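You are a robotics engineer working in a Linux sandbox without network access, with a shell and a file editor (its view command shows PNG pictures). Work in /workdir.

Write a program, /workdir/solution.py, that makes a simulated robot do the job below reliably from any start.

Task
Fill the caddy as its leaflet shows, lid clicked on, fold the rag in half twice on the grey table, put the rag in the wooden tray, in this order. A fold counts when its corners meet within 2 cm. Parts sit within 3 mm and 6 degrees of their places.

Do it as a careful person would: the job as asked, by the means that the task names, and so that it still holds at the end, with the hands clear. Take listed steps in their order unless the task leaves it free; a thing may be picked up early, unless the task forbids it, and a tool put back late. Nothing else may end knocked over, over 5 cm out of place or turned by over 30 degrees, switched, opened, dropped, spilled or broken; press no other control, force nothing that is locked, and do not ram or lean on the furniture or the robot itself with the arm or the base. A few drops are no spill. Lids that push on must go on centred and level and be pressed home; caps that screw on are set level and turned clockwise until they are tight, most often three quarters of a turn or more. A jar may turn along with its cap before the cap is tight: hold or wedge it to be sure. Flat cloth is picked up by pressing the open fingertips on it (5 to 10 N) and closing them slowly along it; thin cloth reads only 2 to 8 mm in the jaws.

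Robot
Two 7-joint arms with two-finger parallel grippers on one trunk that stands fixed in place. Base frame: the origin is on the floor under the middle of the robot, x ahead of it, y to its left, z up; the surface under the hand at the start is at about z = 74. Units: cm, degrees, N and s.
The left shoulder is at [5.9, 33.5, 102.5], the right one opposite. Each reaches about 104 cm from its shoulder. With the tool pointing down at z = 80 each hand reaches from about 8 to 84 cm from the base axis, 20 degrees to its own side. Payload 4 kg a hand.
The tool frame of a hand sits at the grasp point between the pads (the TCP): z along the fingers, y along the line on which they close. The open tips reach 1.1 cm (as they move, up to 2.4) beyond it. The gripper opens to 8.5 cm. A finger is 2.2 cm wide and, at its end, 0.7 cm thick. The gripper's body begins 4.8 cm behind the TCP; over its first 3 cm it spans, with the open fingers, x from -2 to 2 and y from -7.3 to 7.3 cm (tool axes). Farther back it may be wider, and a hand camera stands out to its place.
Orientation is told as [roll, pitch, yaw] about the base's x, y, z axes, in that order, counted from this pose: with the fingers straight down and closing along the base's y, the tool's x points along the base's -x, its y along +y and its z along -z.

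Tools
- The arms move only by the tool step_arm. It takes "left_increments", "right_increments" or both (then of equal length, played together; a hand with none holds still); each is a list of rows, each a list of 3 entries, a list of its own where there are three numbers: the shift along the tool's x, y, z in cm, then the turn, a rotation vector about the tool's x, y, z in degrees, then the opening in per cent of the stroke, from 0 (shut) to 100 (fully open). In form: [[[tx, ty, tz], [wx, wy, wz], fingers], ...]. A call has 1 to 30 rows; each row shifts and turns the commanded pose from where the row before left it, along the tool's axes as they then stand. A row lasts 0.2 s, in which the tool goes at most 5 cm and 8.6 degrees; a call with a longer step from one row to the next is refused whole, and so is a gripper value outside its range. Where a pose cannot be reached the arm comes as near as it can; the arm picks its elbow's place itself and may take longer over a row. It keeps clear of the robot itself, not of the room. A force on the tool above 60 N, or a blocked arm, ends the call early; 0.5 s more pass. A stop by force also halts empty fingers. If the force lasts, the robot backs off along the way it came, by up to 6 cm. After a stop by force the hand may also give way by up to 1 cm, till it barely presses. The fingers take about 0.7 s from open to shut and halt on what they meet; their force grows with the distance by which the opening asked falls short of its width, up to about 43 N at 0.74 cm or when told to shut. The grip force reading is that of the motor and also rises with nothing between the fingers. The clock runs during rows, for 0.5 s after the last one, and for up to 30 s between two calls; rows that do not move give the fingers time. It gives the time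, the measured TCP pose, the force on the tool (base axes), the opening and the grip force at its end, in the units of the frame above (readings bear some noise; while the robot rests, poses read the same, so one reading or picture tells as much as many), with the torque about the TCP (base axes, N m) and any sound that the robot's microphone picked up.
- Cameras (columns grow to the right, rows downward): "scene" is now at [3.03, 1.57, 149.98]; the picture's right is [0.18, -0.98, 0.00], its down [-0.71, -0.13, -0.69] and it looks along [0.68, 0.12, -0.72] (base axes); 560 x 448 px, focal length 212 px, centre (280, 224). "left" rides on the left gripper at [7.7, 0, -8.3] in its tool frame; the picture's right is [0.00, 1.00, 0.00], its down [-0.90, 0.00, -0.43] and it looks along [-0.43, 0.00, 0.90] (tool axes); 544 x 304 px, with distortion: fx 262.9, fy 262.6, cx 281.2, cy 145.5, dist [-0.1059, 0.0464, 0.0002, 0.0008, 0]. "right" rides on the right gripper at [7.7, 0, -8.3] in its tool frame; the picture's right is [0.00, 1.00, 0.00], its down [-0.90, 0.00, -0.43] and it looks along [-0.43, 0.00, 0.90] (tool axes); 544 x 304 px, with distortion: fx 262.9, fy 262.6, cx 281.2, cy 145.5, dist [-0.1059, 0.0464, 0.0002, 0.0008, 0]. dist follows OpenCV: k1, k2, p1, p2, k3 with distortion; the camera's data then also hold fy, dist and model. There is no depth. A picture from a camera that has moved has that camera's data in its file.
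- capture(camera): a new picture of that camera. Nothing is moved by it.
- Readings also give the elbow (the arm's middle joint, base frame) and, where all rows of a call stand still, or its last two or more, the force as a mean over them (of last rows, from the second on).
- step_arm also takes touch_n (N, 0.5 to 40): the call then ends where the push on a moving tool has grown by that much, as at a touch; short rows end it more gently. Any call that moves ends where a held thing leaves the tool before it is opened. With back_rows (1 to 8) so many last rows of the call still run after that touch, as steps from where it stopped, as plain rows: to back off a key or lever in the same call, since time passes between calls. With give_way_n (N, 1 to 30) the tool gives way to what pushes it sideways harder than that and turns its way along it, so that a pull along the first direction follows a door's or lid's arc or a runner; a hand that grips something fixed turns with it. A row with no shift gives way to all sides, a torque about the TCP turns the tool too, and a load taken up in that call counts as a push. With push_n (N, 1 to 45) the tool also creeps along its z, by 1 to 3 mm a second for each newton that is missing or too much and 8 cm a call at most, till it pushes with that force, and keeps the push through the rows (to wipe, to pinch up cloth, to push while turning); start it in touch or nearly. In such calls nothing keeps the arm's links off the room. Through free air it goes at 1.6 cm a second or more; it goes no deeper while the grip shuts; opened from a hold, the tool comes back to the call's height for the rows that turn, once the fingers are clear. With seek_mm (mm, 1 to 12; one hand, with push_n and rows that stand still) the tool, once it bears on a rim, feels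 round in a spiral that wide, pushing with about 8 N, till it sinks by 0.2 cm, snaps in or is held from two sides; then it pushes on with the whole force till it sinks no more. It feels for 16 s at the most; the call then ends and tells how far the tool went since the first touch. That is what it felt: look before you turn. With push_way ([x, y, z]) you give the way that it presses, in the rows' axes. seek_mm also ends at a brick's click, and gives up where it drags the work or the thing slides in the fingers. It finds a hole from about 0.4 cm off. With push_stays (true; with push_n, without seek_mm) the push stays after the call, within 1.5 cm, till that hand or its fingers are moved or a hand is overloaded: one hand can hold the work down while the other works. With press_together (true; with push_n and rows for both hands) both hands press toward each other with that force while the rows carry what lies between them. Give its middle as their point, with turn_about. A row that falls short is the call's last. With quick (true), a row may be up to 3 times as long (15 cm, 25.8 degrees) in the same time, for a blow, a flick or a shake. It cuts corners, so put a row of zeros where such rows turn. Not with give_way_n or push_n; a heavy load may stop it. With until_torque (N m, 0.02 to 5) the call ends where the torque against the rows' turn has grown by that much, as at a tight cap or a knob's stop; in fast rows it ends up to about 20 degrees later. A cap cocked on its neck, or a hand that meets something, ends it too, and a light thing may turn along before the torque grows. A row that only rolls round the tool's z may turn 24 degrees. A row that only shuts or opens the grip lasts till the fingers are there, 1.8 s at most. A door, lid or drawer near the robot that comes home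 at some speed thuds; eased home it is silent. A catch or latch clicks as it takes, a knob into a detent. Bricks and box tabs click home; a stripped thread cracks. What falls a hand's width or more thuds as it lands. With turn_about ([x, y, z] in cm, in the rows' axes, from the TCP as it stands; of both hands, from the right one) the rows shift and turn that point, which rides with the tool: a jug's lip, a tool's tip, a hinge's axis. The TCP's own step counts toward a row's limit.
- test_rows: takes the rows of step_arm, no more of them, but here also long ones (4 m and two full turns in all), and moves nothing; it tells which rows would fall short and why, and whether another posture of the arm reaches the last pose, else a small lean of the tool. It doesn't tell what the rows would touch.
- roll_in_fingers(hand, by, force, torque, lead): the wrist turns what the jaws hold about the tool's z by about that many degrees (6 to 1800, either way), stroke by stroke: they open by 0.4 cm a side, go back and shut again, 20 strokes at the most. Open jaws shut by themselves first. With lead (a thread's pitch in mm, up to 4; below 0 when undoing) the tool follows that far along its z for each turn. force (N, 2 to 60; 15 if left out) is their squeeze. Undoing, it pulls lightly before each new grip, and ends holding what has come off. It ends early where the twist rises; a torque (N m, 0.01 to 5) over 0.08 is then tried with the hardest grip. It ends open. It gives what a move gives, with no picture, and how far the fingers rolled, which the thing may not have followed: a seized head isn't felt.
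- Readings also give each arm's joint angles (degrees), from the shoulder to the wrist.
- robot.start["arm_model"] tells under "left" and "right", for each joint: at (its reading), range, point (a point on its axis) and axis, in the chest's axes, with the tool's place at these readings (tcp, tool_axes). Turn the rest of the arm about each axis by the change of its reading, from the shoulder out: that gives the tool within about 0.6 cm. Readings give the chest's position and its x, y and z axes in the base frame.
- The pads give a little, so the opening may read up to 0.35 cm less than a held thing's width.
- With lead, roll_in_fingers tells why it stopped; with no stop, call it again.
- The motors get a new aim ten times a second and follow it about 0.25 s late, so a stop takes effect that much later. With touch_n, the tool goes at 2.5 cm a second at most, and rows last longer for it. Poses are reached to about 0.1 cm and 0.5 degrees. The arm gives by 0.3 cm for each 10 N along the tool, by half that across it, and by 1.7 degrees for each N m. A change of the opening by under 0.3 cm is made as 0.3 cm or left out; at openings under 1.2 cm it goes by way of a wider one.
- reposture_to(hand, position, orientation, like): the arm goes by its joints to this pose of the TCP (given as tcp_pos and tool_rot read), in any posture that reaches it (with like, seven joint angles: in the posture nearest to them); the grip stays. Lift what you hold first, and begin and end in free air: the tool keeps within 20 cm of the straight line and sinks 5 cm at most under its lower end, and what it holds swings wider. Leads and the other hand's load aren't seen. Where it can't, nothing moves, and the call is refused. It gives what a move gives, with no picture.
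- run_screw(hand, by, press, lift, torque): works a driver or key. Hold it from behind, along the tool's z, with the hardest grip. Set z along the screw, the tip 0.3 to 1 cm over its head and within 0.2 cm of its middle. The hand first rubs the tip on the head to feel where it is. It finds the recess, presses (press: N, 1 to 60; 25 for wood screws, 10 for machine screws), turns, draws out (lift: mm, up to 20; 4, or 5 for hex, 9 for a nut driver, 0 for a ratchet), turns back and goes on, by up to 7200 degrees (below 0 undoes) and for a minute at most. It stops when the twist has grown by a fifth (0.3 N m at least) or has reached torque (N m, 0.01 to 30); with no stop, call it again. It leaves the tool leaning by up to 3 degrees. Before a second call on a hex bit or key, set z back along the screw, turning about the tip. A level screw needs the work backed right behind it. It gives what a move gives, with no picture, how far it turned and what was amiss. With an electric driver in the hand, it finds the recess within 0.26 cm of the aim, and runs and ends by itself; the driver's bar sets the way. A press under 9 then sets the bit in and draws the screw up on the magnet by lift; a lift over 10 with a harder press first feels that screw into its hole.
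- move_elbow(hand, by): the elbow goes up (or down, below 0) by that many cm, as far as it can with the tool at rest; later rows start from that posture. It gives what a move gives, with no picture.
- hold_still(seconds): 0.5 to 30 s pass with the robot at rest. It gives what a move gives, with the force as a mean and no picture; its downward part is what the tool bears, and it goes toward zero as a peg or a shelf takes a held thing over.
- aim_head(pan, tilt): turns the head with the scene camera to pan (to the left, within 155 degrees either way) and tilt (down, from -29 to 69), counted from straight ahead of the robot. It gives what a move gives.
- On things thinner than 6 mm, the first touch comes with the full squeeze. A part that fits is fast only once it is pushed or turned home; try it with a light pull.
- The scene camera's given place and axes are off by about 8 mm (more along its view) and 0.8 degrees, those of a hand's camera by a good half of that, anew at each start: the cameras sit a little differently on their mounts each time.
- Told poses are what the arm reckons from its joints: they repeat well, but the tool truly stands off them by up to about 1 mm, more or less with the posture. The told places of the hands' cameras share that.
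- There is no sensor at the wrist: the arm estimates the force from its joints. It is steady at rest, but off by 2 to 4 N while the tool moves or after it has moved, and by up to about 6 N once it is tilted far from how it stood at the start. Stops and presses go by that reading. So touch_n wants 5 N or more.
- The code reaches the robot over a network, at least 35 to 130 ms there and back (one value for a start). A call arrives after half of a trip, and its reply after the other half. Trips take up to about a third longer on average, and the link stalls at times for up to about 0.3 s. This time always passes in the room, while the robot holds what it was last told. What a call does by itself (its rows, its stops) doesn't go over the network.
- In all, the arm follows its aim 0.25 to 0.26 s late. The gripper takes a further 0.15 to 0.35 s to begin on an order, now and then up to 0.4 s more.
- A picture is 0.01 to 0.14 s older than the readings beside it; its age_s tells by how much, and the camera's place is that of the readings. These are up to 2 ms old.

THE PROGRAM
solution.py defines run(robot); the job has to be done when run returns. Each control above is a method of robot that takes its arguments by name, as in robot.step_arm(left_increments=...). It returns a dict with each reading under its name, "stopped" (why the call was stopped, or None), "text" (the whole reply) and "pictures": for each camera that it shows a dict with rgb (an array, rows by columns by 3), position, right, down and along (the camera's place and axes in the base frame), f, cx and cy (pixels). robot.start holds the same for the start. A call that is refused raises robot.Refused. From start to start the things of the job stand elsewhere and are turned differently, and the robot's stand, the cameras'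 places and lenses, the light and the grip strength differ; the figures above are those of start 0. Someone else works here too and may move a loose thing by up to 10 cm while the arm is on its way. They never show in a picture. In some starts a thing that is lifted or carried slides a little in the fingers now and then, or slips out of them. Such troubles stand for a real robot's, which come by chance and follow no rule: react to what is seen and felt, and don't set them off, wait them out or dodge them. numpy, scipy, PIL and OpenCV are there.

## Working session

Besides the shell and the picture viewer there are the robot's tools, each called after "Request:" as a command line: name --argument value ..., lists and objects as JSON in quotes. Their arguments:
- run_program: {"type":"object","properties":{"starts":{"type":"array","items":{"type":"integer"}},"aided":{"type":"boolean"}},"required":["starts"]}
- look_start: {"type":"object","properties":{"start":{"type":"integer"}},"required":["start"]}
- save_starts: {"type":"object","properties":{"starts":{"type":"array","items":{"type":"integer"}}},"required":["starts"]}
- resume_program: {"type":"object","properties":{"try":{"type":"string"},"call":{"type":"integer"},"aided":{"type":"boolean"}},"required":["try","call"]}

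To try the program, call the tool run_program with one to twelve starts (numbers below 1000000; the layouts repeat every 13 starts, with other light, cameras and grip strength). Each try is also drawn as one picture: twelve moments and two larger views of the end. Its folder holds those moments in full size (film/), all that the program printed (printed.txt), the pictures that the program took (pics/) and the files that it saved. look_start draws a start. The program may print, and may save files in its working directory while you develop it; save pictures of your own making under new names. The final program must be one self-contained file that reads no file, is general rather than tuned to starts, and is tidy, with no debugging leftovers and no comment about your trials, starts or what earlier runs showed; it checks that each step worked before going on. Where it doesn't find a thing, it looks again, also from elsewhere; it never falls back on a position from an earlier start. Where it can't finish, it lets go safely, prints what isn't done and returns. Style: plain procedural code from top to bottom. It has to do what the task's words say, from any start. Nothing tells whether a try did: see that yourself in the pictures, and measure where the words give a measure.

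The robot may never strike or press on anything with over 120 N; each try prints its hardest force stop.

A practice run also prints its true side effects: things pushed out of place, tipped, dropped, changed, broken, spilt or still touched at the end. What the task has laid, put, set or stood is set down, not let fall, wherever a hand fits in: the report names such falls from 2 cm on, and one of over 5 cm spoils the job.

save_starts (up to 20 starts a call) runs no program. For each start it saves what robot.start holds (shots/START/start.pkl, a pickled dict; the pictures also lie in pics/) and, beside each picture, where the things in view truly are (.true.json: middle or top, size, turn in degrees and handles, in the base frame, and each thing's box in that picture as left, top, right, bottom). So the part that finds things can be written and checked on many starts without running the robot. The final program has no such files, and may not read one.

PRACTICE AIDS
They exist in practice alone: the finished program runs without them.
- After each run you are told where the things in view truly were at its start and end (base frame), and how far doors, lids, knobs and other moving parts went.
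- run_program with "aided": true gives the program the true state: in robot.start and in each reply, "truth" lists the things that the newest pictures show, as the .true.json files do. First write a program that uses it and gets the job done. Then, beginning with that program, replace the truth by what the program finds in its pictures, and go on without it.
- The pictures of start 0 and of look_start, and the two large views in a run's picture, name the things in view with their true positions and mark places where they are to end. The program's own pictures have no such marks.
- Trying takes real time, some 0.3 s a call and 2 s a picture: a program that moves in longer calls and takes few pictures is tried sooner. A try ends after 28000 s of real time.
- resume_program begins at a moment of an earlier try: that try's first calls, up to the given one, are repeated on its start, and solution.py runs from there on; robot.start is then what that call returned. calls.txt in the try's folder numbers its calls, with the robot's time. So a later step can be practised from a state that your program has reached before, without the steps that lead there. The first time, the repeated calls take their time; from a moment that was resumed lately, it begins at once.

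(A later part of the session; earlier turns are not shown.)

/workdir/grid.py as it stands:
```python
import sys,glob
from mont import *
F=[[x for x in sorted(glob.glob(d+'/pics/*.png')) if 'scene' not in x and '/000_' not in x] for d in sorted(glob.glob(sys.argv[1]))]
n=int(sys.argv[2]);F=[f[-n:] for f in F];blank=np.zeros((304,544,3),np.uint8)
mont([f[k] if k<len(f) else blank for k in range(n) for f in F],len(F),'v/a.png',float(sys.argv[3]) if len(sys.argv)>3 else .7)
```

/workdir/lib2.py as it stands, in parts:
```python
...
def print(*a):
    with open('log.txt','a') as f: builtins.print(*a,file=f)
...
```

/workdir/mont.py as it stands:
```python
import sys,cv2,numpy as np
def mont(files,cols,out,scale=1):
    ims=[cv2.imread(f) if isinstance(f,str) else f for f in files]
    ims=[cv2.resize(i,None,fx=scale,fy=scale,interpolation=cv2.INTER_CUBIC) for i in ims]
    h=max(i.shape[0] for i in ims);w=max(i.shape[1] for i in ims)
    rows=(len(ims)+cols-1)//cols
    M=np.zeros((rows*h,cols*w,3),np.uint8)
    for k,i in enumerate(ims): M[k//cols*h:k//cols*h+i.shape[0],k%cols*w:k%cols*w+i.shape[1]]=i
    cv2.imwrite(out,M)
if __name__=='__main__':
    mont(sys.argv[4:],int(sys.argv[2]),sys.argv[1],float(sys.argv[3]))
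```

Request:
run_program --starts '[0,1,2,3,4,5,6,7,9,10,11,12]' --aided true

```text
start 0: the program ran to its end; ended at 86 s after 20 calls; force stops 0; side effects: none; picture: runs/009_start0/film.png
truly, at the start (base frame, cm): paste caddy middle [49.2, -24.7, 75.4], turned -88.0 degrees; paste jar middle [71.3, -11.2, 77.0], turned 64.0 degrees; sponge damper middle [70.8, -19.3, 75.7], turned -79.0 degrees; round brush middle [60.2, -26.9, 75.9], turned -76.0 degrees; jar lid middle [80.4, -25.3, 74.7], turned -108.0 degrees; rag middle [59.5, 10.2, 74.1], its own corners [[44.0, 29.0, 74.1], [44.1, -7.2, 74.1], [74.1, -8.0, 74.1], [74.0, 28.2, 74.3]], 100% lying open; grey table top [70.3, 11.0, 74.0], turned -90.0 degrees; wooden tray top [59.3, 46.5, 74.5], turned -90.0 degrees; brush rest middle [59.7, -25.4, 74.9], turned -76.0 degrees
truly, at the end (base frame, cm): paste caddy middle [49.2, -24.7, 75.4], turned -88.0 degrees; paste jar middle [71.3, -11.2, 77.0], turned 64.0 degrees; sponge damper middle [70.8, -19.3, 75.7], turned -79.0 degrees; round brush middle [60.2, -26.9, 75.9], turned -76.0 degrees; jar lid middle [80.4, -25.3, 74.7], turned -108.0 degrees; rag middle [56.4, 7.1, 74.6], its own corners [[49.0, 16.9, 74.3], [49.7, 13.4, 74.1], [50.4, 16.5, 74.1], [49.7, 16.7, 74.2]], 26% lying open; grey table top [70.3, 11.0, 74.0], turned -90.0 degrees; wooden tray top [59.3, 46.5, 74.5], turned -90.0 degrees; leaflet middle [88.9, 11.3, 87.3], turned -91.0 degrees; brush rest middle [59.7, -25.4, 74.9], turned -76.0 degrees; wooden tray middle [59.3, 46.5, 75.5], turned -90.0 degrees

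start 1: the program ran to its end; ended at 73 s after 20 calls; force stops 0; side effects: paste rag is still touched; picture: runs/009_start1/film.png
truly, at the start (base frame, cm): paste caddy middle [46.6, -33.9, 75.4], turned 108.0 degrees; paste jar middle [66.6, -29.0, 77.0], turned 3.0 degrees; sponge damper middle [69.1, -39.9, 75.7], turned -18.0 degrees; round brush middle [59.5, -38.5, 75.9], turned -86.0 degrees; jar lid middle [70.6, -48.4, 74.7], turned 173.0 degrees; rag middle [56.9, -2.7, 74.1], its own corners [[40.3, 15.1, 74.1], [42.6, -21.0, 74.1], [72.6, -19.9, 74.1], [70.3, 16.2, 74.3]], 100% lying open; grey table top [65.3, -4.0, 74.0], turned -90.0 degrees; wooden tray top [54.3, 31.5, 74.5], turned -90.0 degrees; brush rest middle [59.2, -37.1, 74.9], turned -86.0 degrees; wooden tray middle [54.3, 31.5, 75.5], turned -90.0 degrees; leaflet middle [83.3, -3.4, 87.3], turned -89.0 degrees
truly, at the end (base frame, cm): paste caddy middle [46.6, -33.9, 75.4], turned 108.0 degrees; paste jar middle [66.6, -29.0, 77.0], turned 3.0 degrees; sponge damper middle [69.1, -39.9, 75.7], turned -18.0 degrees; round brush middle [59.5, -38.5, 75.9], turned -86.0 degrees; jar lid middle [70.6, -48.4, 74.7], turned 173.0 degrees; rag middle [54.9, -6.1, 74.5], its own corners [[45.6, 2.3, 74.1], [47.5, 0.0, 74.1], [48.2, 2.6, 74.1], [47.4, 2.5, 74.2]], 26% lying open; grey table top [65.3, -4.0, 74.0], turned -90.0 degrees; brush rest middle [59.2, -37.1, 74.9], turned -86.0 degrees; leaflet middle [83.3, -3.4, 87.3], turned -89.0 degrees; wooden tray middle [54.3, 31.5, 75.5], turned -90.0 degrees

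start 2: the program ran to its end; ended at 85 s after 20 calls; force stops 0; side effects: none; picture: runs/009_start2/film.png
truly, at the start (base frame, cm): paste caddy middle [48.2, -24.2, 75.4], turned -96.0 degrees; paste jar middle [66.5, -21.1, 77.0], turned 37.0 degrees; sponge damper middle [75.7, -18.0, 75.7], turned 22.0 degrees; round brush middle [59.0, -21.1, 75.9], turned -84.0 degrees; jar lid middle [76.2, -33.6, 74.7], turned 78.0 degrees; rag middle [54.5, 4.2, 74.1], its own corners [[40.5, 24.2, 74.1], [37.7, -12.0, 74.1], [67.6, -15.1, 74.1], [70.4, 21.0, 74.3]], 100% lying open; grey table top [65.3, 6.0, 74.0], turned -90.0 degrees; wooden tray top [54.3, 41.5, 74.5], turned -90.0 degrees; brush rest middle [58.6, -19.6, 74.9], turned -84.0 degrees
truly, at the end (base frame, cm): paste caddy middle [48.2, -24.2, 75.4], turned -96.0 degrees; paste jar middle [66.5, -21.1, 77.0], turned 37.0 degrees; sponge damper middle [75.7, -18.0, 75.7], turned 22.0 degrees; round brush middle [59.1, -21.2, 75.9], turned -85.0 degrees; jar lid middle [76.2, -33.6, 74.7], turned 78.0 degrees; rag middle [52.8, 0.3, 74.8], its own corners [[46.3, 10.1, 75.1], [46.2, 8.2, 74.3], [46.4, 8.2, 74.1], [48.3, 9.7, 74.8]], 26% lying open; grey table top [65.3, 6.0, 74.0], turned -90.0 degrees; wooden tray top [54.3, 41.5, 74.5], turned -90.0 degrees; leaflet middle [84.1, 16.4, 87.3], turned -86.0 degrees; brush rest middle [58.8, -19.6, 74.9], turned -85.0 degrees; wooden tray middle [54.3, 41.5, 75.5], turned -90.0 degrees

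start 3: the program ran to its end; ended at 86 s after 23 calls; force stops 0; side effects: none; picture: runs/009_start3/film.png
truly, at the start (base frame, cm): paste caddy middle [45.9, -30.1, 75.4], turned -63.0 degrees; paste jar middle [67.7, -31.6, 77.0], turned 69.0 degrees; sponge damper middle [80.6, -36.9, 75.7], turned -163.0 degrees; round brush middle [60.0, -30.7, 75.9], turned -80.0 degrees; jar lid middle [69.1, -44.3, 74.7], turned 120.0 degrees; rag middle [56.0, 3.4, 74.1], its own corners [[40.9, 22.5, 74.1], [40.2, -13.7, 74.1], [70.2, -15.1, 74.1], [70.9, 21.1, 74.3]], 100% lying open; grey table top [65.3, 1.0, 74.0], turned -90.0 degrees; wooden tray top [54.3, 36.5, 74.5], turned -90.0 degrees; brush rest middle [59.6, -29.3, 74.9], turned -80.0 degrees; wooden tray middle [54.3, 36.5, 75.5], turned -90.0 degrees; leaflet middle [83.9, 7.4, 87.3], turned -91.0 degrees
truly, at the end (base frame, cm): paste caddy middle [45.9, -30.1, 75.4], turned -63.0 degrees; paste jar middle [67.7, -31.6, 77.0], turned 69.0 degrees; sponge damper middle [80.6, -36.9, 75.7], turned -163.0 degrees; round brush middle [60.0, -30.7, 75.9], turned -80.0 degrees; jar lid middle [69.1, -44.3, 74.7], turned 120.0 degrees; rag middle [54.2, -0.9, 74.8], its own corners [[45.8, 8.2, 74.1], [48.8, 6.7, 74.1], [47.7, 8.1, 74.1], [47.2, 7.9, 74.2]], 25% lying open; grey table top [65.3, 1.0, 74.0], turned -90.0 degrees; wooden tray top [54.3, 36.5, 74.5], turned -90.0 degrees; leaflet middle [83.9, 7.4, 87.3], turned -91.0 degrees; brush rest middle [59.6, -29.3, 74.9], turned -80.0 degrees; wooden tray middle [54.3, 36.5, 75.5], turned -90.0 degrees

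start 4: the program ran to its end; ended at 74 s after 20 calls; force stops 0; side effects: none; picture: runs/009_start4/film.png
truly, at the start (base frame, cm): paste caddy middle [37.7, -38.2, 75.4], turned 91.0 degrees; paste jar middle [52.9, -26.2, 77.0], turned 166.0 degrees; sponge damper middle [58.3, -37.6, 75.7], turned -145.0 degrees; round brush middle [50.0, -41.5, 75.9], turned -89.0 degrees; jar lid middle [68.3, -46.8, 74.7], turned -25.0 degrees; rag middle [51.4, -1.0, 74.1], its own corners [[34.8, 16.9, 74.1], [37.0, -19.3, 74.1], [67.1, -18.3, 74.1], [64.8, 17.8, 74.3]], 100% lying open; grey table top [60.3, -4.0, 74.0], turned -90.0 degrees; wooden tray top [49.3, 31.5, 74.5], turned -90.0 degrees; brush rest middle [49.8, -40.0, 74.9], turned -89.0 degrees
truly, at the end (base frame, cm): paste caddy middle [37.7, -38.2, 75.4], turned 91.0 degrees; paste jar middle [52.9, -26.2, 77.0], turned 166.0 degrees; sponge damper middle [58.3, -37.6, 75.7], turned -145.0 degrees; round brush middle [50.0, -41.5, 75.9], turned -89.0 degrees; jar lid middle [68.3, -46.8, 74.7], turned -25.0 degrees; rag middle [50.7, -5.2, 74.9], its own corners [[43.7, 4.5, 74.1], [45.2, -4.3, 74.1], [44.5, 3.9, 74.1], [45.0, 4.0, 74.2]], 24% lying open; grey table top [60.3, -4.0, 74.0], turned -90.0 degrees; wooden tray top [49.3, 31.5, 74.5], turned -90.0 degrees; leaflet middle [78.1, 3.1, 87.3], turned -92.0 degrees; wooden tray middle [49.3, 31.5, 75.5], turned -90.0 degrees

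start 5: the program ran to its end; ended at 72 s after 20 calls; force stops 0; side effects: none; picture: runs/009_start5/film.png
truly, at the start (base frame, cm): paste caddy middle [40.8, -48.3, 75.4], turned -2.0 degrees; paste jar middle [63.2, -32.7, 77.0], turned -65.0 degrees; sponge damper middle [71.5, -43.0, 75.7], turned 75.0 degrees; round brush middle [56.3, -37.5, 75.9], turned -87.0 degrees; jar lid middle [55.1, -50.5, 74.7], turned -12.0 degrees; rag middle [49.8, -7.5, 74.1], its own corners [[31.1, 8.1, 74.1], [37.9, -27.4, 74.1], [67.5, -22.7, 74.1], [60.8, 12.9, 74.3]], 100% lying open; grey table top [60.3, -4.0, 74.0], turned -90.0 degrees; wooden tray top [49.3, 31.5, 74.5], turned -90.0 degrees; brush rest middle [56.0, -36.0, 74.9], turned -87.0 degrees
truly, at the end (base frame, cm): paste caddy middle [40.8, -48.3, 75.4], turned -2.0 degrees; paste jar middle [63.2, -32.7, 77.0], turned -65.0 degrees; sponge damper middle [71.5, -43.0, 75.7], turned 75.0 degrees; round brush middle [56.3, -37.5, 75.9], turned -87.0 degrees; jar lid middle [55.1, -50.5, 74.7], turned -12.0 degrees; rag middle [49.2, -11.6, 74.6], its own corners [[41.5, -2.6, 74.1], [39.4, -7.5, 74.1], [40.9, -3.4, 74.1], [42.7, -2.8, 74.1]], 28% lying open; grey table top [60.3, -4.0, 74.0], turned -90.0 degrees; brush rest middle [56.0, -36.0, 74.9], turned -87.0 degrees; leaflet middle [78.2, 7.6, 87.3], turned -88.0 degrees

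start 6: the program ran to its end; ended at 72 s after 20 calls; force stops 0; side effects: none; picture: runs/009_start6/film.png
truly, at the start (base frame, cm): paste caddy middle [34.9, -36.4, 75.4], turned -76.0 degrees; paste jar middle [56.5, -43.9, 77.0], turned 159.0 degrees; sponge damper middle [48.9, -49.3, 75.7], turned 84.0 degrees; round brush middle [51.8, -30.7, 75.9], turned -109.0 degrees; jar lid middle [70.3, -31.9, 74.7], turned -17.0 degrees; rag middle [46.5, -6.0, 74.1], its own corners [[30.4, 12.3, 74.1], [31.6, -23.9, 74.1], [61.6, -23.8, 74.1], [60.4, 12.5, 74.3]], 100% lying open; grey table top [55.3, -4.0, 74.0], turned -90.0 degrees; wooden tray top [44.3, 31.5, 74.5], turned -90.0 degrees; brush rest middle [52.1, -29.2, 74.9], turned -109.0 degrees; leaflet middle [72.6, 1.4, 87.3], turned -87.0 degrees
truly, at the end (base frame, cm): paste caddy middle [34.9, -36.4, 75.4], turned -76.0 degrees; paste jar middle [56.5, -43.9, 77.0], turned 159.0 degrees; sponge damper middle [48.9, -49.3, 75.7], turned 84.0 degrees; round brush middle [51.8, -30.7, 75.9], turned -109.0 degrees; jar lid middle [70.3, -31.9, 74.7], turned -17.0 degrees; rag middle [45.8, -10.2, 74.6], its own corners [[39.0, 0.3, 74.1], [39.2, -3.2, 74.1], [39.6, -1.0, 74.1], [40.3, -0.5, 74.1]], 27% lying open; grey table top [55.3, -4.0, 74.0], turned -90.0 degrees; wooden tray top [44.3, 31.5, 74.5], turned -90.0 degrees; leaflet middle [72.6, 1.4, 87.3], turned -87.0 degrees; brush rest middle [52.1, -29.2, 74.9], turned -109.0 degrees; wooden tray middle [44.3, 31.5, 75.5], turned -90.0 degrees

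start 7: the program ran to its end; ended at 85 s after 23 calls; force stops 0; side effects: none; picture: runs/009_start7/film.png
truly, at the start (base frame, cm): paste caddy middle [42.2, -37.1, 75.4], turned -98.0 degrees; paste jar middle [69.2, -37.2, 77.0], turned -102.0 degrees; sponge damper middle [78.5, -35.5, 75.7], turned 82.0 degrees; round brush middle [60.6, -34.1, 75.9], turned -71.0 degrees; jar lid middle [68.1, -47.2, 74.7], turned -97.0 degrees; rag middle [50.2, -5.3, 74.1], its own corners [[36.8, 15.0, 74.1], [33.0, -21.0, 74.1], [62.8, -24.9, 74.1], [66.5, 11.0, 74.3]], 100% lying open; grey table top [60.3, -4.0, 74.0], turned -90.0 degrees; wooden tray top [49.3, 31.5, 74.5], turned -90.0 degrees; brush rest middle [59.9, -32.8, 74.9], turned -71.0 degrees; wooden tray middle [49.3, 31.5, 75.5], turned -90.0 degrees; leaflet middle [77.3, -3.6, 87.3], turned -91.0 degrees
truly, at the end (base frame, cm): paste caddy middle [42.2, -37.1, 75.4], turned -98.0 degrees; paste jar middle [69.2, -37.2, 77.0], turned -102.0 degrees; sponge damper middle [78.5, -35.5, 75.7], turned 82.0 degrees; round brush middle [60.6, -34.1, 75.9], turned -71.0 degrees; jar lid middle [68.1, -47.2, 74.7], turned -97.0 degrees; rag middle [48.1, -9.4, 74.6], its own corners [[40.6, 0.2, 74.1], [41.2, -2.7, 74.1], [43.6, 1.7, 74.1], [42.1, -0.5, 74.1]], 27% lying open; grey table top [60.3, -4.0, 74.0], turned -90.0 degrees; wooden tray top [49.3, 31.5, 74.5], turned -90.0 degrees; leaflet middle [77.3, -3.6, 87.3], turned -91.0 degrees; brush rest middle [59.9, -32.8, 74.9], turned -71.0 degrees; wooden tray middle [49.3, 31.5, 75.5], turned -90.0 degrees

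start 9: the program ran to its end; ended at 84 s after 20 calls; force stops 0; side effects: none; picture: runs/009_start9/film.png
truly, at the start (base frame, cm): paste caddy middle [47.0, -28.0, 75.4], turned -72.0 degrees; paste jar middle [75.1, -22.7, 77.0], turned -108.0 degrees; sponge damper middle [66.7, -17.1, 75.7], turned -170.0 degrees; round brush middle [63.6, -31.2, 75.9], turned -125.0 degrees; jar lid middle [80.5, -33.9, 74.7], turned -42.0 degrees; rag middle [55.8, 8.2, 74.1], its own corners [[39.7, 26.5, 74.1], [40.9, -9.7, 74.1], [71.0, -9.5, 74.1], [69.8, 26.6, 74.3]], 100% lying open; grey table top [65.3, 6.0, 74.0], turned -90.0 degrees; wooden tray top [54.3, 41.5, 74.5], turned -90.0 degrees; leaflet middle [84.2, 18.6, 87.3], turned -87.0 degrees; brush rest middle [64.3, -29.9, 74.9], turned -125.0 degrees; wooden tray middle [54.3, 41.5, 75.5], turned -90.0 degrees
truly, at the end (base frame, cm): paste caddy middle [47.0, -28.0, 75.4], turned -72.0 degrees; paste jar middle [75.1, -22.7, 77.0], turned -108.0 degrees; sponge damper middle [66.7, -17.1, 75.7], turned -170.0 degrees; round brush middle [63.6, -31.2, 75.9], turned -125.0 degrees; jar lid middle [80.5, -33.9, 74.7], turned -42.0 degrees; rag middle [53.8, 4.7, 74.6], its own corners [[45.8, 14.8, 74.1], [46.4, 10.2, 74.1], [47.2, 13.6, 74.1], [47.5, 14.6, 74.1]], 28% lying open; grey table top [65.3, 6.0, 74.0], turned -90.0 degrees; wooden tray top [54.3, 41.5, 74.5], turned -90.0 degrees; leaflet middle [84.2, 18.6, 87.3], turned -87.0 degrees; wooden tray middle [54.3, 41.5, 75.5], turned -90.0 degrees; brush rest middle [64.3, -29.9, 74.9], turned -125.0 degrees

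start 10: the program ran to its end; ended at 79 s after 20 calls; force stops 0; side effects: none; picture: runs/009_start10/film.png
truly, at the start (base frame, cm): paste caddy middle [40.3, -34.6, 75.4], turned -56.0 degrees; paste jar middle [64.2, -27.8, 77.0], turned -100.0 degrees; sponge damper middle [69.5, -37.4, 75.7], turned -107.0 degrees; round brush middle [54.0, -28.5, 75.9], turned -90.0 degrees; jar lid middle [59.9, -37.3, 74.7], turned -167.0 degrees; rag middle [48.5, 6.7, 74.1], its own corners [[32.5, 25.1, 74.1], [33.6, -11.1, 74.1], [63.6, -11.1, 74.1], [62.5, 25.1, 74.3]], 100% lying open; grey table top [60.3, 6.0, 74.0], turned -90.0 degrees; wooden tray top [49.3, 41.5, 74.5], turned -90.0 degrees; leaflet middle [77.8, 0.9, 87.3], turned -91.0 degrees; brush rest middle [53.8, -27.0, 74.9], turned -90.0 degrees
truly, at the end (base frame, cm): paste caddy middle [40.3, -34.6, 75.4], turned -56.0 degrees; paste jar middle [64.2, -27.8, 77.0], turned -100.0 degrees; sponge damper middle [69.5, -37.4, 75.7], turned -107.0 degrees; round brush middle [54.0, -28.5, 75.9], turned -90.0 degrees; jar lid middle [59.9, -37.3, 74.7], turned -167.0 degrees; rag middle [47.9, 1.8, 74.7], its own corners [[41.7, 12.2, 74.2], [40.1, 7.9, 74.1], [41.8, 11.4, 74.1], [43.3, 11.9, 74.2]], 27% lying open; grey table top [60.3, 6.0, 74.0], turned -90.0 degrees; wooden tray top [49.3, 41.5, 74.5], turned -90.0 degrees; leaflet middle [77.8, 0.9, 87.3], turned -91.0 degrees; brush rest middle [53.8, -27.0, 74.9], turned -90.0 degrees; wooden tray middle [49.3, 41.5, 75.5], turned -90.0 degrees

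start 11: the program ran to its end; ended at 84 s after 23 calls; force stops 0; side effects: none; picture: runs/009_start11/film.png
truly, at the start (base frame, cm): paste caddy middle [36.8, -35.0, 75.4], turned 83.0 degrees; paste jar middle [55.7, -26.0, 77.0], turned 168.0 degrees; sponge damper middle [61.2, -40.3, 75.7], turned -16.0 degrees; round brush middle [51.5, -38.7, 75.9], turned -89.0 degrees; jar lid middle [64.6, -29.1, 74.7], turned -86.0 degrees; rag middle [45.3, -2.2, 74.1], its own corners [[29.1, 16.0, 74.1], [30.6, -20.2, 74.1], [60.6, -19.8, 74.1], [59.1, 16.3, 74.3]], 100% lying open; grey table top [55.3, -4.0, 74.0], turned -90.0 degrees; wooden tray top [44.3, 31.5, 74.5], turned -90.0 degrees; brush rest middle [51.3, -37.2, 74.9], turned -89.0 degrees; leaflet middle [72.6, 8.0, 87.3], turned -89.0 degrees
truly, at the end (base frame, cm): paste caddy middle [36.8, -35.0, 75.4], turned 83.0 degrees; paste jar middle [55.7, -26.0, 77.0], turned 168.0 degrees; sponge damper middle [61.2, -40.3, 75.7], turned -16.0 degrees; round brush middle [51.5, -38.7, 75.9], turned -89.0 degrees; jar lid middle [64.6, -29.1, 74.7], turned -86.0 degrees; rag middle [44.0, -6.7, 74.7], its own corners [[35.2, 2.2, 74.1], [36.7, -1.0, 74.1], [39.3, 4.0, 74.2], [36.9, 1.9, 74.1]], 28% lying open; grey table top [55.3, -4.0, 74.0], turned -90.0 degrees; wooden tray top [44.3, 31.5, 74.5], turned -90.0 degrees; leaflet middle [72.6, 8.0, 87.3], turned -89.0 degrees; wooden tray middle [44.3, 31.5, 75.5], turned -90.0 degrees; brush rest middle [51.3, -37.2, 74.9], turned -89.0 degrees

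start 12: the program ran to its end; ended at 83 s after 20 calls; force stops 0; side effects: none; picture: runs/009_start12/film.png
truly, at the start (base frame, cm): paste caddy middle [45.8, -38.8, 75.4], turned -86.0 degrees; paste jar middle [48.4, -21.0, 77.0], turned 62.0 degrees; sponge damper middle [70.3, -26.4, 75.7], turned 23.0 degrees; round brush middle [59.5, -31.5, 75.9], turned -124.0 degrees; jar lid middle [83.8, -26.3, 74.7], turned 64.0 degrees; rag middle [55.8, 4.6, 74.1], its own corners [[40.7, 23.7, 74.1], [40.0, -12.5, 74.1], [70.0, -13.9, 74.1], [70.7, 22.3, 74.3]], 100% lying open; grey table top [65.3, 1.0, 74.0], turned -90.0 degrees; wooden tray top [54.3, 36.5, 74.5], turned -90.0 degrees; leaflet middle [83.6, 7.9, 87.3], turned -89.0 degrees; brush rest middle [60.2, -30.2, 74.9], turned -124.0 degrees; wooden tray middle [54.3, 36.5, 75.5], turned -90.0 degrees
truly, at the end (base frame, cm): paste caddy middle [45.8, -38.8, 75.4], turned -86.0 degrees; paste jar middle [48.4, -21.0, 77.0], turned 62.0 degrees; sponge damper middle [70.3, -26.4, 75.7], turned 23.0 degrees; round brush middle [59.5, -31.5, 75.9], turned -124.0 degrees; jar lid middle [83.8, -26.3, 74.7], turned 64.0 degrees; rag middle [53.8, 1.0, 74.6], its own corners [[48.4, 11.7, 74.1], [47.3, 9.1, 74.1], [47.9, 10.9, 74.1], [49.8, 11.0, 74.1]], 27% lying open; grey table top [65.3, 1.0, 74.0], turned -90.0 degrees; wooden tray top [54.3, 36.5, 74.5], turned -90.0 degrees; leaflet middle [83.6, 7.9, 87.3], turned -89.0 degrees; wooden tray middle [54.3, 36.5, 75.5], turned -90.0 degrees; brush rest middle [60.2, -30.2, 74.9], turned -124.0 degrees
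```

```bash
cd /workdir; grep -h '^==\|^!!' runs/009_*/log.txt | sort -k4 | cut -c1-260; cat runs/009_start0/log.txt | cut -c1-330; python3 grid.py 'runs/009_start[0-3]' 4 .7
```

```text
== 0 {'w': 5, 'io': 1.0, 'ic': 3.5} [1.1, 0.8] (0.36, 0.24) (0.36, 0.24) hang [1.0, 1.7, 6.1, 4.3, 5.3, 5.1] end [0.7, 3.2, 3.6, 0.7, 1.5, 3.3] 0.26 77.1
== 4 {'w': 5, 'io': 1.0, 'ic': 3.5} [1.2, 0.8] (0.72, 0.65) (0.5, 0.4) hang [1.4, 1.1, 2.8, 2.3, 2.7, 2.3] end [1.4, 8.2, 8.9, 0.5, 1.0, 8.3] 0.24 77.4
== 12 {'w': 5, 'io': 1.0, 'ic': 3.5} [1.3, 0.8] (0.65, 0.65) (0.47, 0.35) hang [1.2, 1.2, 3.7, 3.4, 3.4, 3.6] end [1.6, 1.9, 2.8, 1.9, 0.9, 3.1] 0.27 77.1
== 1 {'w': 5, 'io': 2.2, 'ic': 3.2} [0.9, 0.8] (0.68, 0.55) (0.55, 0.2) hang [1.8, 2.1, 5.2, 4.7, 5.5, 4.9] end [1.8, 2.7, 3.0, 0.8, 2.6, 2.5] 0.26 76.5
== 5 {'w': 5, 'io': 2.2, 'ic': 3.2} [1.2, 0.7] (0.43, 0.41) (0.43, 0.36) hang [1.4, 2.9, 4.9, 2.6, 2.7, 4.9] end [1.2, 4.4, 5.3, 1.9, 1.0, 5.7] 0.28 76.9
== 9 {'w': 5, 'io': 2.2, 'ic': 3.2} [1.2, 0.8] (0.48, 0.24) (0.44, 0.24) hang [1.2, 2.2, 3.6, 2.7, 3.5, 3.2] end [1.7, 3.5, 4.6, 1.0, 1.8, 4.5] 0.28 76.7
== 3 {'w': 5, 'io': 3.2, 'ic': 2.4, 'seq': 1.5} [1.1, 0.7] (0.6, 0.23) (0.36, 0.23) hang [1.4, 1.1, 3.3, 1.7, 2.5, 2.0] end [1.4, 1.8, 3.4, 0.5, 1.9, 2.0] 0.25 77.1
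== 7 {'w': 5, 'io': 3.2, 'ic': 2.4, 'seq': 1.5} [1.2, 0.6] (0.36, 0.44) (0.36, 0.44) hang [1.8, 3.7, 1.6, 3.2, 4.1, 1.1] end [1.7, 5.0, 3.0, 2.7, 3.4, 2.4] 0.27 77.3
== 11 {'w': 5, 'io': 3.2, 'ic': 2.4, 'seq': 1.5} [1.2, 0.9] (0.6, 0.52) (0.36, 0.52) hang [1.6, 4.1, 1.5, 3.5, 4.3, 1.2] end [1.7, 5.6, 3.5, 3.2, 4.5, 2.9] 0.28 77.3
== 6 {'w': 5, 'io': 3.2, 'ic': 2.4} [1.1, 0.7] (0.26, 0.49) (0.26, 0.49) hang [4.0, 1.1, 6.4, 2.8, 6.4, 3.0] end [1.5, 2.2, 3.5, 0.9, 1.4, 2.9] 0.27 77.0
== 10 {'w': 5, 'io': 3.2, 'ic': 2.4} [1.1, 0.7] (0.41, 0.32) (0.41, 0.32) hang [1.6, 2.9, 4.3, 2.7, 2.2, 5.0] end [1.6, 3.9, 4.6, 1.6, 0.8, 5.1] 0.27 77.0
== 2 {'w': 5, 'io': 3.2, 'ic': 2.4} [1.2, 0.4] (0.69, 0.43) (0.56, 0.4) hang [2.3, 1.4, 3.1, 3.2, 2.7, 3.8] end [2.1, 0.3, 2.1, 2.5, 2.1, 2.6] 0.26 77.1
!! None ['right hand out of reach, approached as far as the arm can: row 1 (row 1: joint 4 at its end (1 is at the shoul']
!! None ['right hand out of reach, approached as far as the arm can: row 16 (row 16: joint 4 at its end (1 is at the sho']
!! None ['left hand out of reach, approached as far as the arm can: row 2 (row 2: joint 4 at its end (1 is at the should']
!! None ['right hand out of reach, approached as far as the arm can: row 5 (row 5: joint 4 at its end (1 is at the shoul']
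!! None ['left hand out of reach, approached as far as the arm can: row 7 (row 7: joint 4 at its end (1 is at the should']
  push t=30.3 | l [58.76 25.65 76.28] [0.0 -0.1 -91.7] F[-3.4 2.8 7.8] w4.56 1.4 | r [59.01 -4.57 76.41] [0.0 -0.1 88.6] F[0.8 -2.5 5.5] w4.51 0.2 
  shut t=40.7 | l [58.91 25.64 76.52] [0.1 0.2 -91.6] F[-0.8 -0.8 6.2] w0.29 4.7 | r [59.05 -4.55 76.65] [-0.4 -0.2 88.4] F[0.1 -1.6 7.0] w0.2 42.4 
!! None ['right hand out of reach, approached as far as the arm can: row 16 (row 16: joint 4 at its end (1 is at the sho']
  !! t=47.2 | l [63.6 25.53 77.19] [-19.9 -0.1 -91.6] F[-0.3 0.0 0.9] w0.29 4.7 J[8 69 5 42 -6 89 -92] e[45 28 118] | r [63.47 -4.79 77.26] [19.7 0.0 88.4] F[0.4 0.1 0.1] w0.2 42.9 J[22 86 0 2 -8 110 -115] e[45 -18 105] ['right hand out of reach, approached as far as the arm can: row 16 (row 16: joint 4 at its end (1 is at the s
!! None ['right hand out of reach, approached as far as the arm can: row 1 (row 1: joint 4 at its end (1 is at the shoul']
  !! t=48.5 | l [64.1 25.52 77.21] [-20.0 0.4 -91.6] F[-0.5 -0.4 -0.3] w2.16 0.2 J[8 70 5 40 -6 90 -93] e[45 28 117] | r [63.52 -4.84 77.25] [19.6 0.0 88.4] F[1.1 -1.0 -1.0] w2.11 0.0 J[22 86 0 1 -8 110 -116] e[45 -18 105] ['right hand out of reach, approached as far as the arm can: row 1 (row 1: joint 4 at its end (1 is at the 
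  rag fold1 [[49.8 29.1 74.2] [49.3 -7.1 74.3] [49.7 -7.8 74.1] [50.4 28.2 74.1]] top 75.5 0.53 [1.1, 0.8, 36.2, 36.0, 36.9, 35.3]
  above t=59.3 | l [61.19 10.43 77.79] [0.3 -6.3 179.3] F[0.8 0.9 0.1] w4.96 0.0 J[14 59 -15 62 11 66 -27] e[41 25 124] | r [50.55 10.6 77.75] [0.1 -5.8 -1.0] F[0.6 -0.3 0.1] w4.99 0.1 J[25 65 -49 69 54 65 101] e[41 -17 121] 
  push t=60.7 | r [50.72 10.57 76.58] [0.1 -5.8 -0.9] F[1.1 -1.3 1.7] w4.99 0.5 | l [61.09 10.41 76.51] [0.3 -6.2 179.3] F[1.0 -0.1 0.4] w4.96 0.0 
  shut t=73.5 | r [50.9 10.65 76.8] [0.1 -6.3 -0.9] F[1.0 -1.3 7.0] w0.36 6.4 | l [61.22 10.31 76.64] [0.3 -5.6 179.3] F[0.2 -1.3 6.5] w0.24 6.2 
  lift2 t=77.1 | l [61.12 19.58 94.61] [0.3 -6.0 179.2] F[-0.4 1.1 -3.0] w0.24 5.9 | r [50.58 19.49 94.6] [0.0 -5.8 -0.9] F[-0.5 -0.8 0.6] w0.36 6.0 
  rag hang [[49.9 22.5 75.4] [49.7 16.5 76.7] [50.1 17.2 75.2] [49.7 21.5 75.6]] top 93.8 0.1 [1.0, 1.7, 6.1, 4.3, 5.3, 5.1]
  laid t=81.4 | l [60.76 0.43 77.64] [0.0 -6.2 178.9] F[-1.8 1.2 0.0] w0.24 6.2 J[18 68 -34 49 29 75 -42] e[43 22 118] | r [50.43 0.63 77.77] [0.1 -6.2 -0.8] F[0.6 0.0 0.0] w0.36 6.2 J[13 58 -48 87 56 56 100] e[41 -25 125] 
  rag fold2 [[49.0 16.9 74.3] [49.7 13.4 74.1] [50.4 16.5 74.1] [49.7 16.7 74.2]] top 77.1 0.26 [0.7, 3.2, 3.6, 0.7, 1.5, 3.3]
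== 0 {'w': 5, 'io': 1.0, 'ic': 3.5} [1.1, 0.8] (0.36, 0.24) (0.36, 0.24) hang [1.0, 1.7, 6.1, 4.3, 5.3, 5.1] end [0.7, 3.2, 3.6, 0.7, 1.5, 3.3] 0.26 77.1
```

View /workdir/v/a.png

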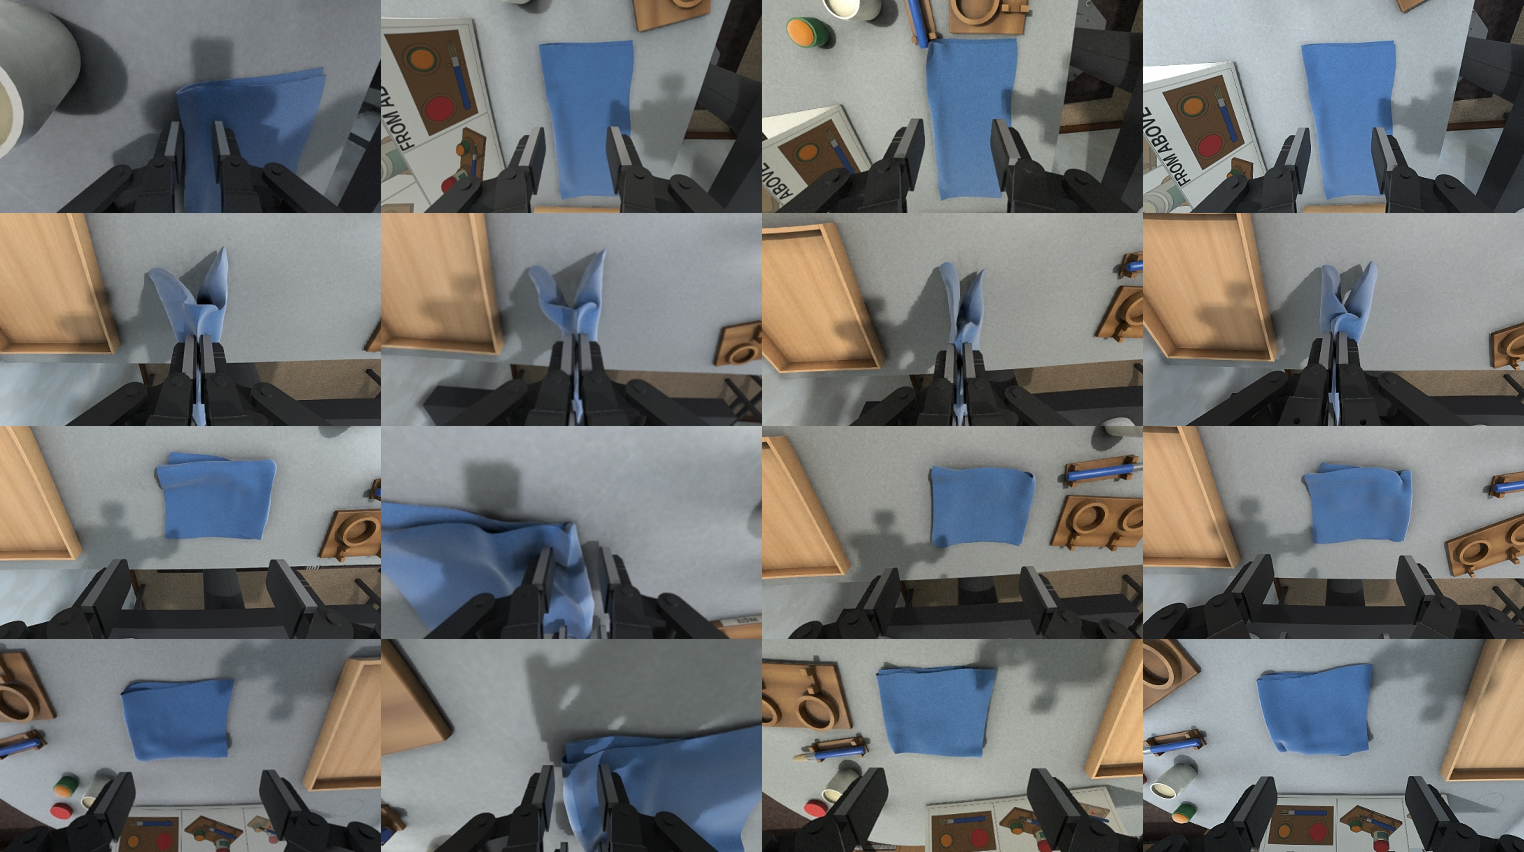

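```bash
cd /workdir && grep -h 'rag hang' runs/009_*/log.txt | cut -c1-120; python3 - <<'EOF'
import glob,cv2
from mont import *
ims=[]
for s in (4,12,5,7):
    f=[x for x in sorted(glob.glob(f'runs/009_start{s}/pics/*.png')) if '/000_' not in x]
    ims+= [cv2.imread(f[-3])[20:220,170:400], cv2.imread(f[-2])[20:220,170:400], cv2.imread(f[-1])[20:220,170:400]]
mont([ims[i+3*j] for i in range(3) for j in range(4)],4,'v/a.png',1.6)
EOF
```

```text
  rag hang [[49.9 22.5 75.4] [49.7 16.5 76.7] [50.1 17.2 75.2] [49.7 21.5 75.6]] top 93.8 0.1 [1.0, 1.7, 6.1, 4.3, 5.3, 
  rag hang [[45.2 8.2 76.0] [46.6 3.3 77.2] [47.7 3.3 75.4] [46.9 7.9 75.6]] top 93.9 0.1 [1.8, 2.1, 5.2, 4.7, 5.5, 4.9]
  rag hang [[40.2 15.8 75.8] [38.5 12.3 77.6] [39.8 13.7 75.4] [41.8 15.5 75.7]] top 94.1 0.09 [1.6, 2.9, 4.3, 2.7, 2.2,
  rag hang [[34.8 6.6 77.0] [35.6 5.4 77.5] [37.9 5.9 74.1] [36.4 6.3 77.2]] top 95.1 0.06 [1.6, 4.1, 1.5, 3.5, 4.3, 1.2
  rag hang [[47.8 15.6 75.6] [47.1 12.2 76.8] [47.3 12.2 75.6] [48.9 15.2 75.8]] top 94.1 0.09 [1.2, 1.2, 3.7, 3.4, 3.4,
  rag hang [[46.1 14.3 76.1] [45.3 11.6 77.4] [45.7 11.6 76.1] [48.2 13.5 75.8]] top 94.3 0.07 [2.3, 1.4, 3.1, 3.2, 2.7,
  rag hang [[45.7 12.6 77.1] [47.9 10.2 77.2] [46.9 10.4 76.7] [47.0 12.0 77.2]] top 94.8 0.08 [1.4, 1.1, 3.3, 1.7, 2.5,
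  rag hang [[42.7 8.0 75.8] [43.6 5.5 76.6] [43.5 5.4 75.5] [44.0 7.6 75.7]] top 94.0 0.09 [1.4, 1.1, 2.8, 2.3, 2.7, 2.3
  rag hang [[39.6 2.1 75.7] [37.9 -2.0 77.7] [39.2 -0.6 75.5] [40.8 1.4 75.8]] top 94.0 0.08 [1.4, 2.9, 4.9, 2.6, 2.7, 4
  rag hang [[37.4 7.0 76.5] [37.7 0.6 76.8] [37.8 0.7 75.7] [38.8 3.3 76.2]] top 93.9 0.09 [4.0, 1.1, 6.4, 2.8, 6.4, 3.0
  rag hang [[41.5 5.1 77.2] [42.1 3.6 77.5] [43.7 3.4 74.2] [43.0 4.1 77.2]] top 95.0 0.06 [1.8, 3.7, 1.6, 3.2, 4.1, 1.1
  rag hang [[46.1 18.1 75.7] [46.2 14.9 77.4] [47.0 14.7 75.4] [47.0 17.4 75.5]] top 94.0 0.09 [1.2, 2.2, 3.6, 2.7, 3.5,
```

View /workdir/v/a.png

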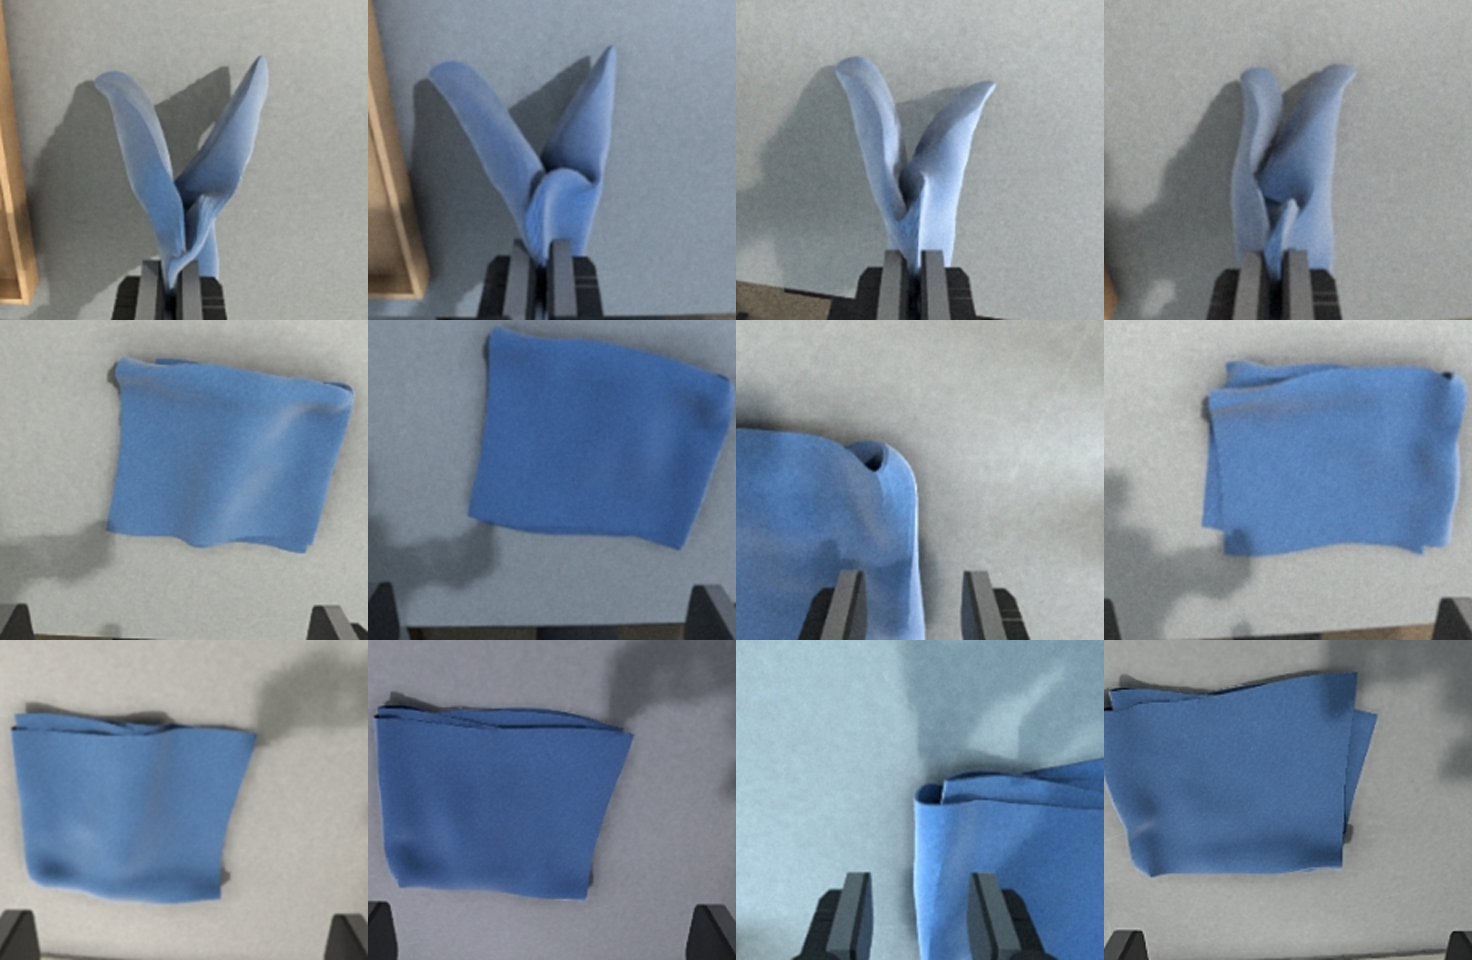

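```bash
cd /workdir && cat > rel.py <<'EOF'
import sys,glob,re,numpy as np
np.set_printoptions(precision=1,suppress=True,linewidth=200,sign='+',floatmode='fixed')
def arr(l): return np.array([[float(x) for x in m.split()] for m in re.findall(r'\[([-\d. ]+)\]',l)[:4]])
for d in sorted(glob.glob(sys.argv[1]),key=lambda d:int(d.split('start')[1])):
    L=open(d+'/log.txt').read().split('\n');s=d.split('_start')[1]+':'
    for l in L:
        if l.startswith('  rag fold1'):
            c=arr(l);e=c[0]+c[3]-c[1]-c[2];ey=e/np.linalg.norm(e);ex=np.array([ey[1],-ey[0],0]);B=np.array([ex,ey,[0,0,1]])
            s+=f' 0-3 {(B@(c[0]-c[3]))[:2]} 1-2 {(B@(c[1]-c[2]))[:2]} top {l.split("top")[1].split()[0]}'
    print(s)
EOF
python3 rel.py 'runs/009_*'; grep -h 'push\|shut' runs/009_start{3,7,4,9}/log.txt | cut -c1-200
```

```text
0: 0-3 [-0.6 +0.9] 1-2 [-0.4 +0.7] top 75.5
1: 0-3 [-0.4 +0.8] 1-2 [-0.1 +0.8] top 75.4
2: 0-3 [-0.6 +1.1] 1-2 [-0.0 +0.4] top 76.7
3: 0-3 [-0.6 +0.9] 1-2 [-0.2 +0.6] top 75.5
4: 0-3 [-0.6 +1.0] 1-2 [-0.3 +0.7] top 75.5
5: 0-3 [-0.6 +1.0] 1-2 [-0.2 +0.6] top 75.5
6: 0-3 [-0.7 +0.8] 1-2 [-0.3 +0.6] top 76.5
7: 0-3 [-0.8 +0.9] 1-2 [-0.2 +0.6] top 75.5
9: 0-3 [-0.6 +1.0] 1-2 [-0.4 +0.7] top 75.5
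10: 0-3 [-0.7 +0.9] 1-2 [-0.2 +0.6] top 75.5
11: 0-3 [-0.4 +1.1] 1-2 [-0.4 +0.8] top 75.5
12: 0-3 [-0.4 +1.2] 1-2 [-0.3 +0.7] top 75.5
  push t=19.3 | l [55.61 18.83 76.32] [0.0 0.0 -92.7] F[-0.6 0.7 8.2] w4.6 1.6 | r [55.13 -11.39 76.37] [-0.1 -0.1 87.4] F[0.2 0.2 4.5] w4.52 0.0 
  shut t=29.6 | l [55.75 18.79 76.56] [0.4 0.0 -92.6] F[1.2 0.4 7.2] w0.33 5.1 | r [55.31 -11.33 76.56] [-0.4 -0.1 87.5] F[0.7 1.0 6.5] w0.2 36.2 
  push t=51.6 | l [59.31 3.31 76.83] [0.0 -6.0 -179.8] F[0.2 0.2 1.9] w5.01 0.1 
  shut t=61.0 | l [59.4 3.28 76.7] [0.0 -5.9 -179.7] F[-0.9 1.2 7.2] w0.4 10.3 
  push t=63.3 | r [50.37 3.29 76.89] [0.1 -6.2 0.1] F[-0.5 0.3 0.3] w5.01 0.0 
  shut t=73.8 | r [50.55 3.44 76.73] [0.3 -6.1 0.1] F[1.0 0.0 7.1] w0.6 6.0 
  push t=20.1 | l [51.09 10.01 76.32] [0.1 0.0 -97.6] F[-1.2 1.6 7.4] w4.55 1.4 | r [48.1 -19.95 76.3] [0.2 0.2 82.3] F[0.1 0.4 4.4] w4.52 0.2 
  shut t=30.4 | l [51.12 9.98 76.57] [0.4 -0.1 -97.4] F[-1.1 -1.0 7.3] w0.23 7.6 | r [48.14 -19.93 76.53] [-0.3 -0.1 82.6] F[0.9 0.1 6.0] w0.21 43.4 
  push t=52.3 | l [53.48 -5.63 76.37] [0.1 -6.0 175.0] F[-0.6 -1.7 0.6] w5.04 0.1 
  shut t=60.9 | l [53.62 -5.6 76.69] [0.1 -5.5 175.2] F[-0.7 -1.4 7.5] w0.44 7.4 
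  push t=63.2 | r [44.2 -4.9 76.49] [0.0 -6.0 -5.0] F[0.2 0.8 1.0] w4.99 0.1 
  shut t=73.5 | r [44.26 -4.7 76.69] [0.1 -5.9 -5.2] F[-0.7 1.9 6.8] w0.36 15.6 
  push t=19.3 | l [49.74 14.33 76.32] [0.1 -0.2 -88.3] F[0.4 1.4 8.0] w4.57 1.1 | r [51.81 -15.84 76.23] [0.0 0.0 91.7] F[-0.9 -2.4 9.0] w4.57 1.6 
  shut t=28.5 | l [49.77 14.29 76.57] [0.4 0.1 -88.0] F[-1.1 2.8 6.0] w0.25 18.0 | r [51.85 -15.76 76.48] [-0.2 0.1 91.7] F[-0.3 -1.3 6.1] w0.25 14.2 
  push t=51.1 | r [43.61 -1.14 76.32] [0.0 -6.1 3.3] F[-1.3 -0.4 4.8] w5.04 0.2 | l [53.92 -0.42 76.4] [-0.2 -5.8 -176.7] F[-0.8 1.6 -0.3] w5.04 0.0 
  shut t=61.5 | r [43.75 -1.13 76.8] [-0.2 -6.4 3.4] F[0.1 -0.2 7.2] w0.72 17.4 | l [53.95 -0.59 76.7] [0.1 -5.6 -176.7] F[-2.3 0.5 7.2] w0.65 15.2 
  push t=30.3 | l [54.58 23.54 76.29] [0.0 0.0 -89.7] F[-2.4 1.8 8.6] w4.6 1.7 | r [55.73 -6.62 76.26] [0.1 -0.1 90.3] F[-3.2 -1.4 7.9] w4.56 0.7 
  shut t=39.5 | l [54.72 23.53 76.55] [0.0 0.2 -89.8] F[-1.3 0.1 6.4] w0.24 9.1 | r [55.78 -6.53 76.5] [-0.3 -0.2 90.1] F[-1.4 0.3 6.2] w0.24 9.8 
  push t=62.7 | r [48.89 8.19 76.65] [-0.1 -6.0 2.3] F[-2.0 0.1 0.1] w5.04 0.0 | l [58.42 8.47 77.04] [-0.3 -6.0 -177.7] F[-0.4 1.2 2.4] w5.04 0.0 
  shut t=72.3 | r [49.1 8.2 76.7] [0.1 -6.2 2.1] F[0.1 0.7 6.7] w0.48 22.0 | l [58.44 8.41 76.66] [0.2 -5.9 -177.9] F[-2.0 0.6 7.1] w0.24 6.5 
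```

```bash
cd /workdir && python3 - <<'EOF'
import glob,cv2
from mont import *
ims=[]
for s in (1,5):
    f=[x for x in sorted(glob.glob(f'runs/009_start{s}/pics/*.png')) if '/000_' not in x]
    for x in f[-2:]:
        im=cv2.imread(x)[60:304,110:440]
        im=np.clip((im.astype(float)-40)*1.5,0,255).astype(np.uint8);ims.append(im)
mont(ims,2,'v/a.png',2.3)
EOF
```

```text
(no output)
```

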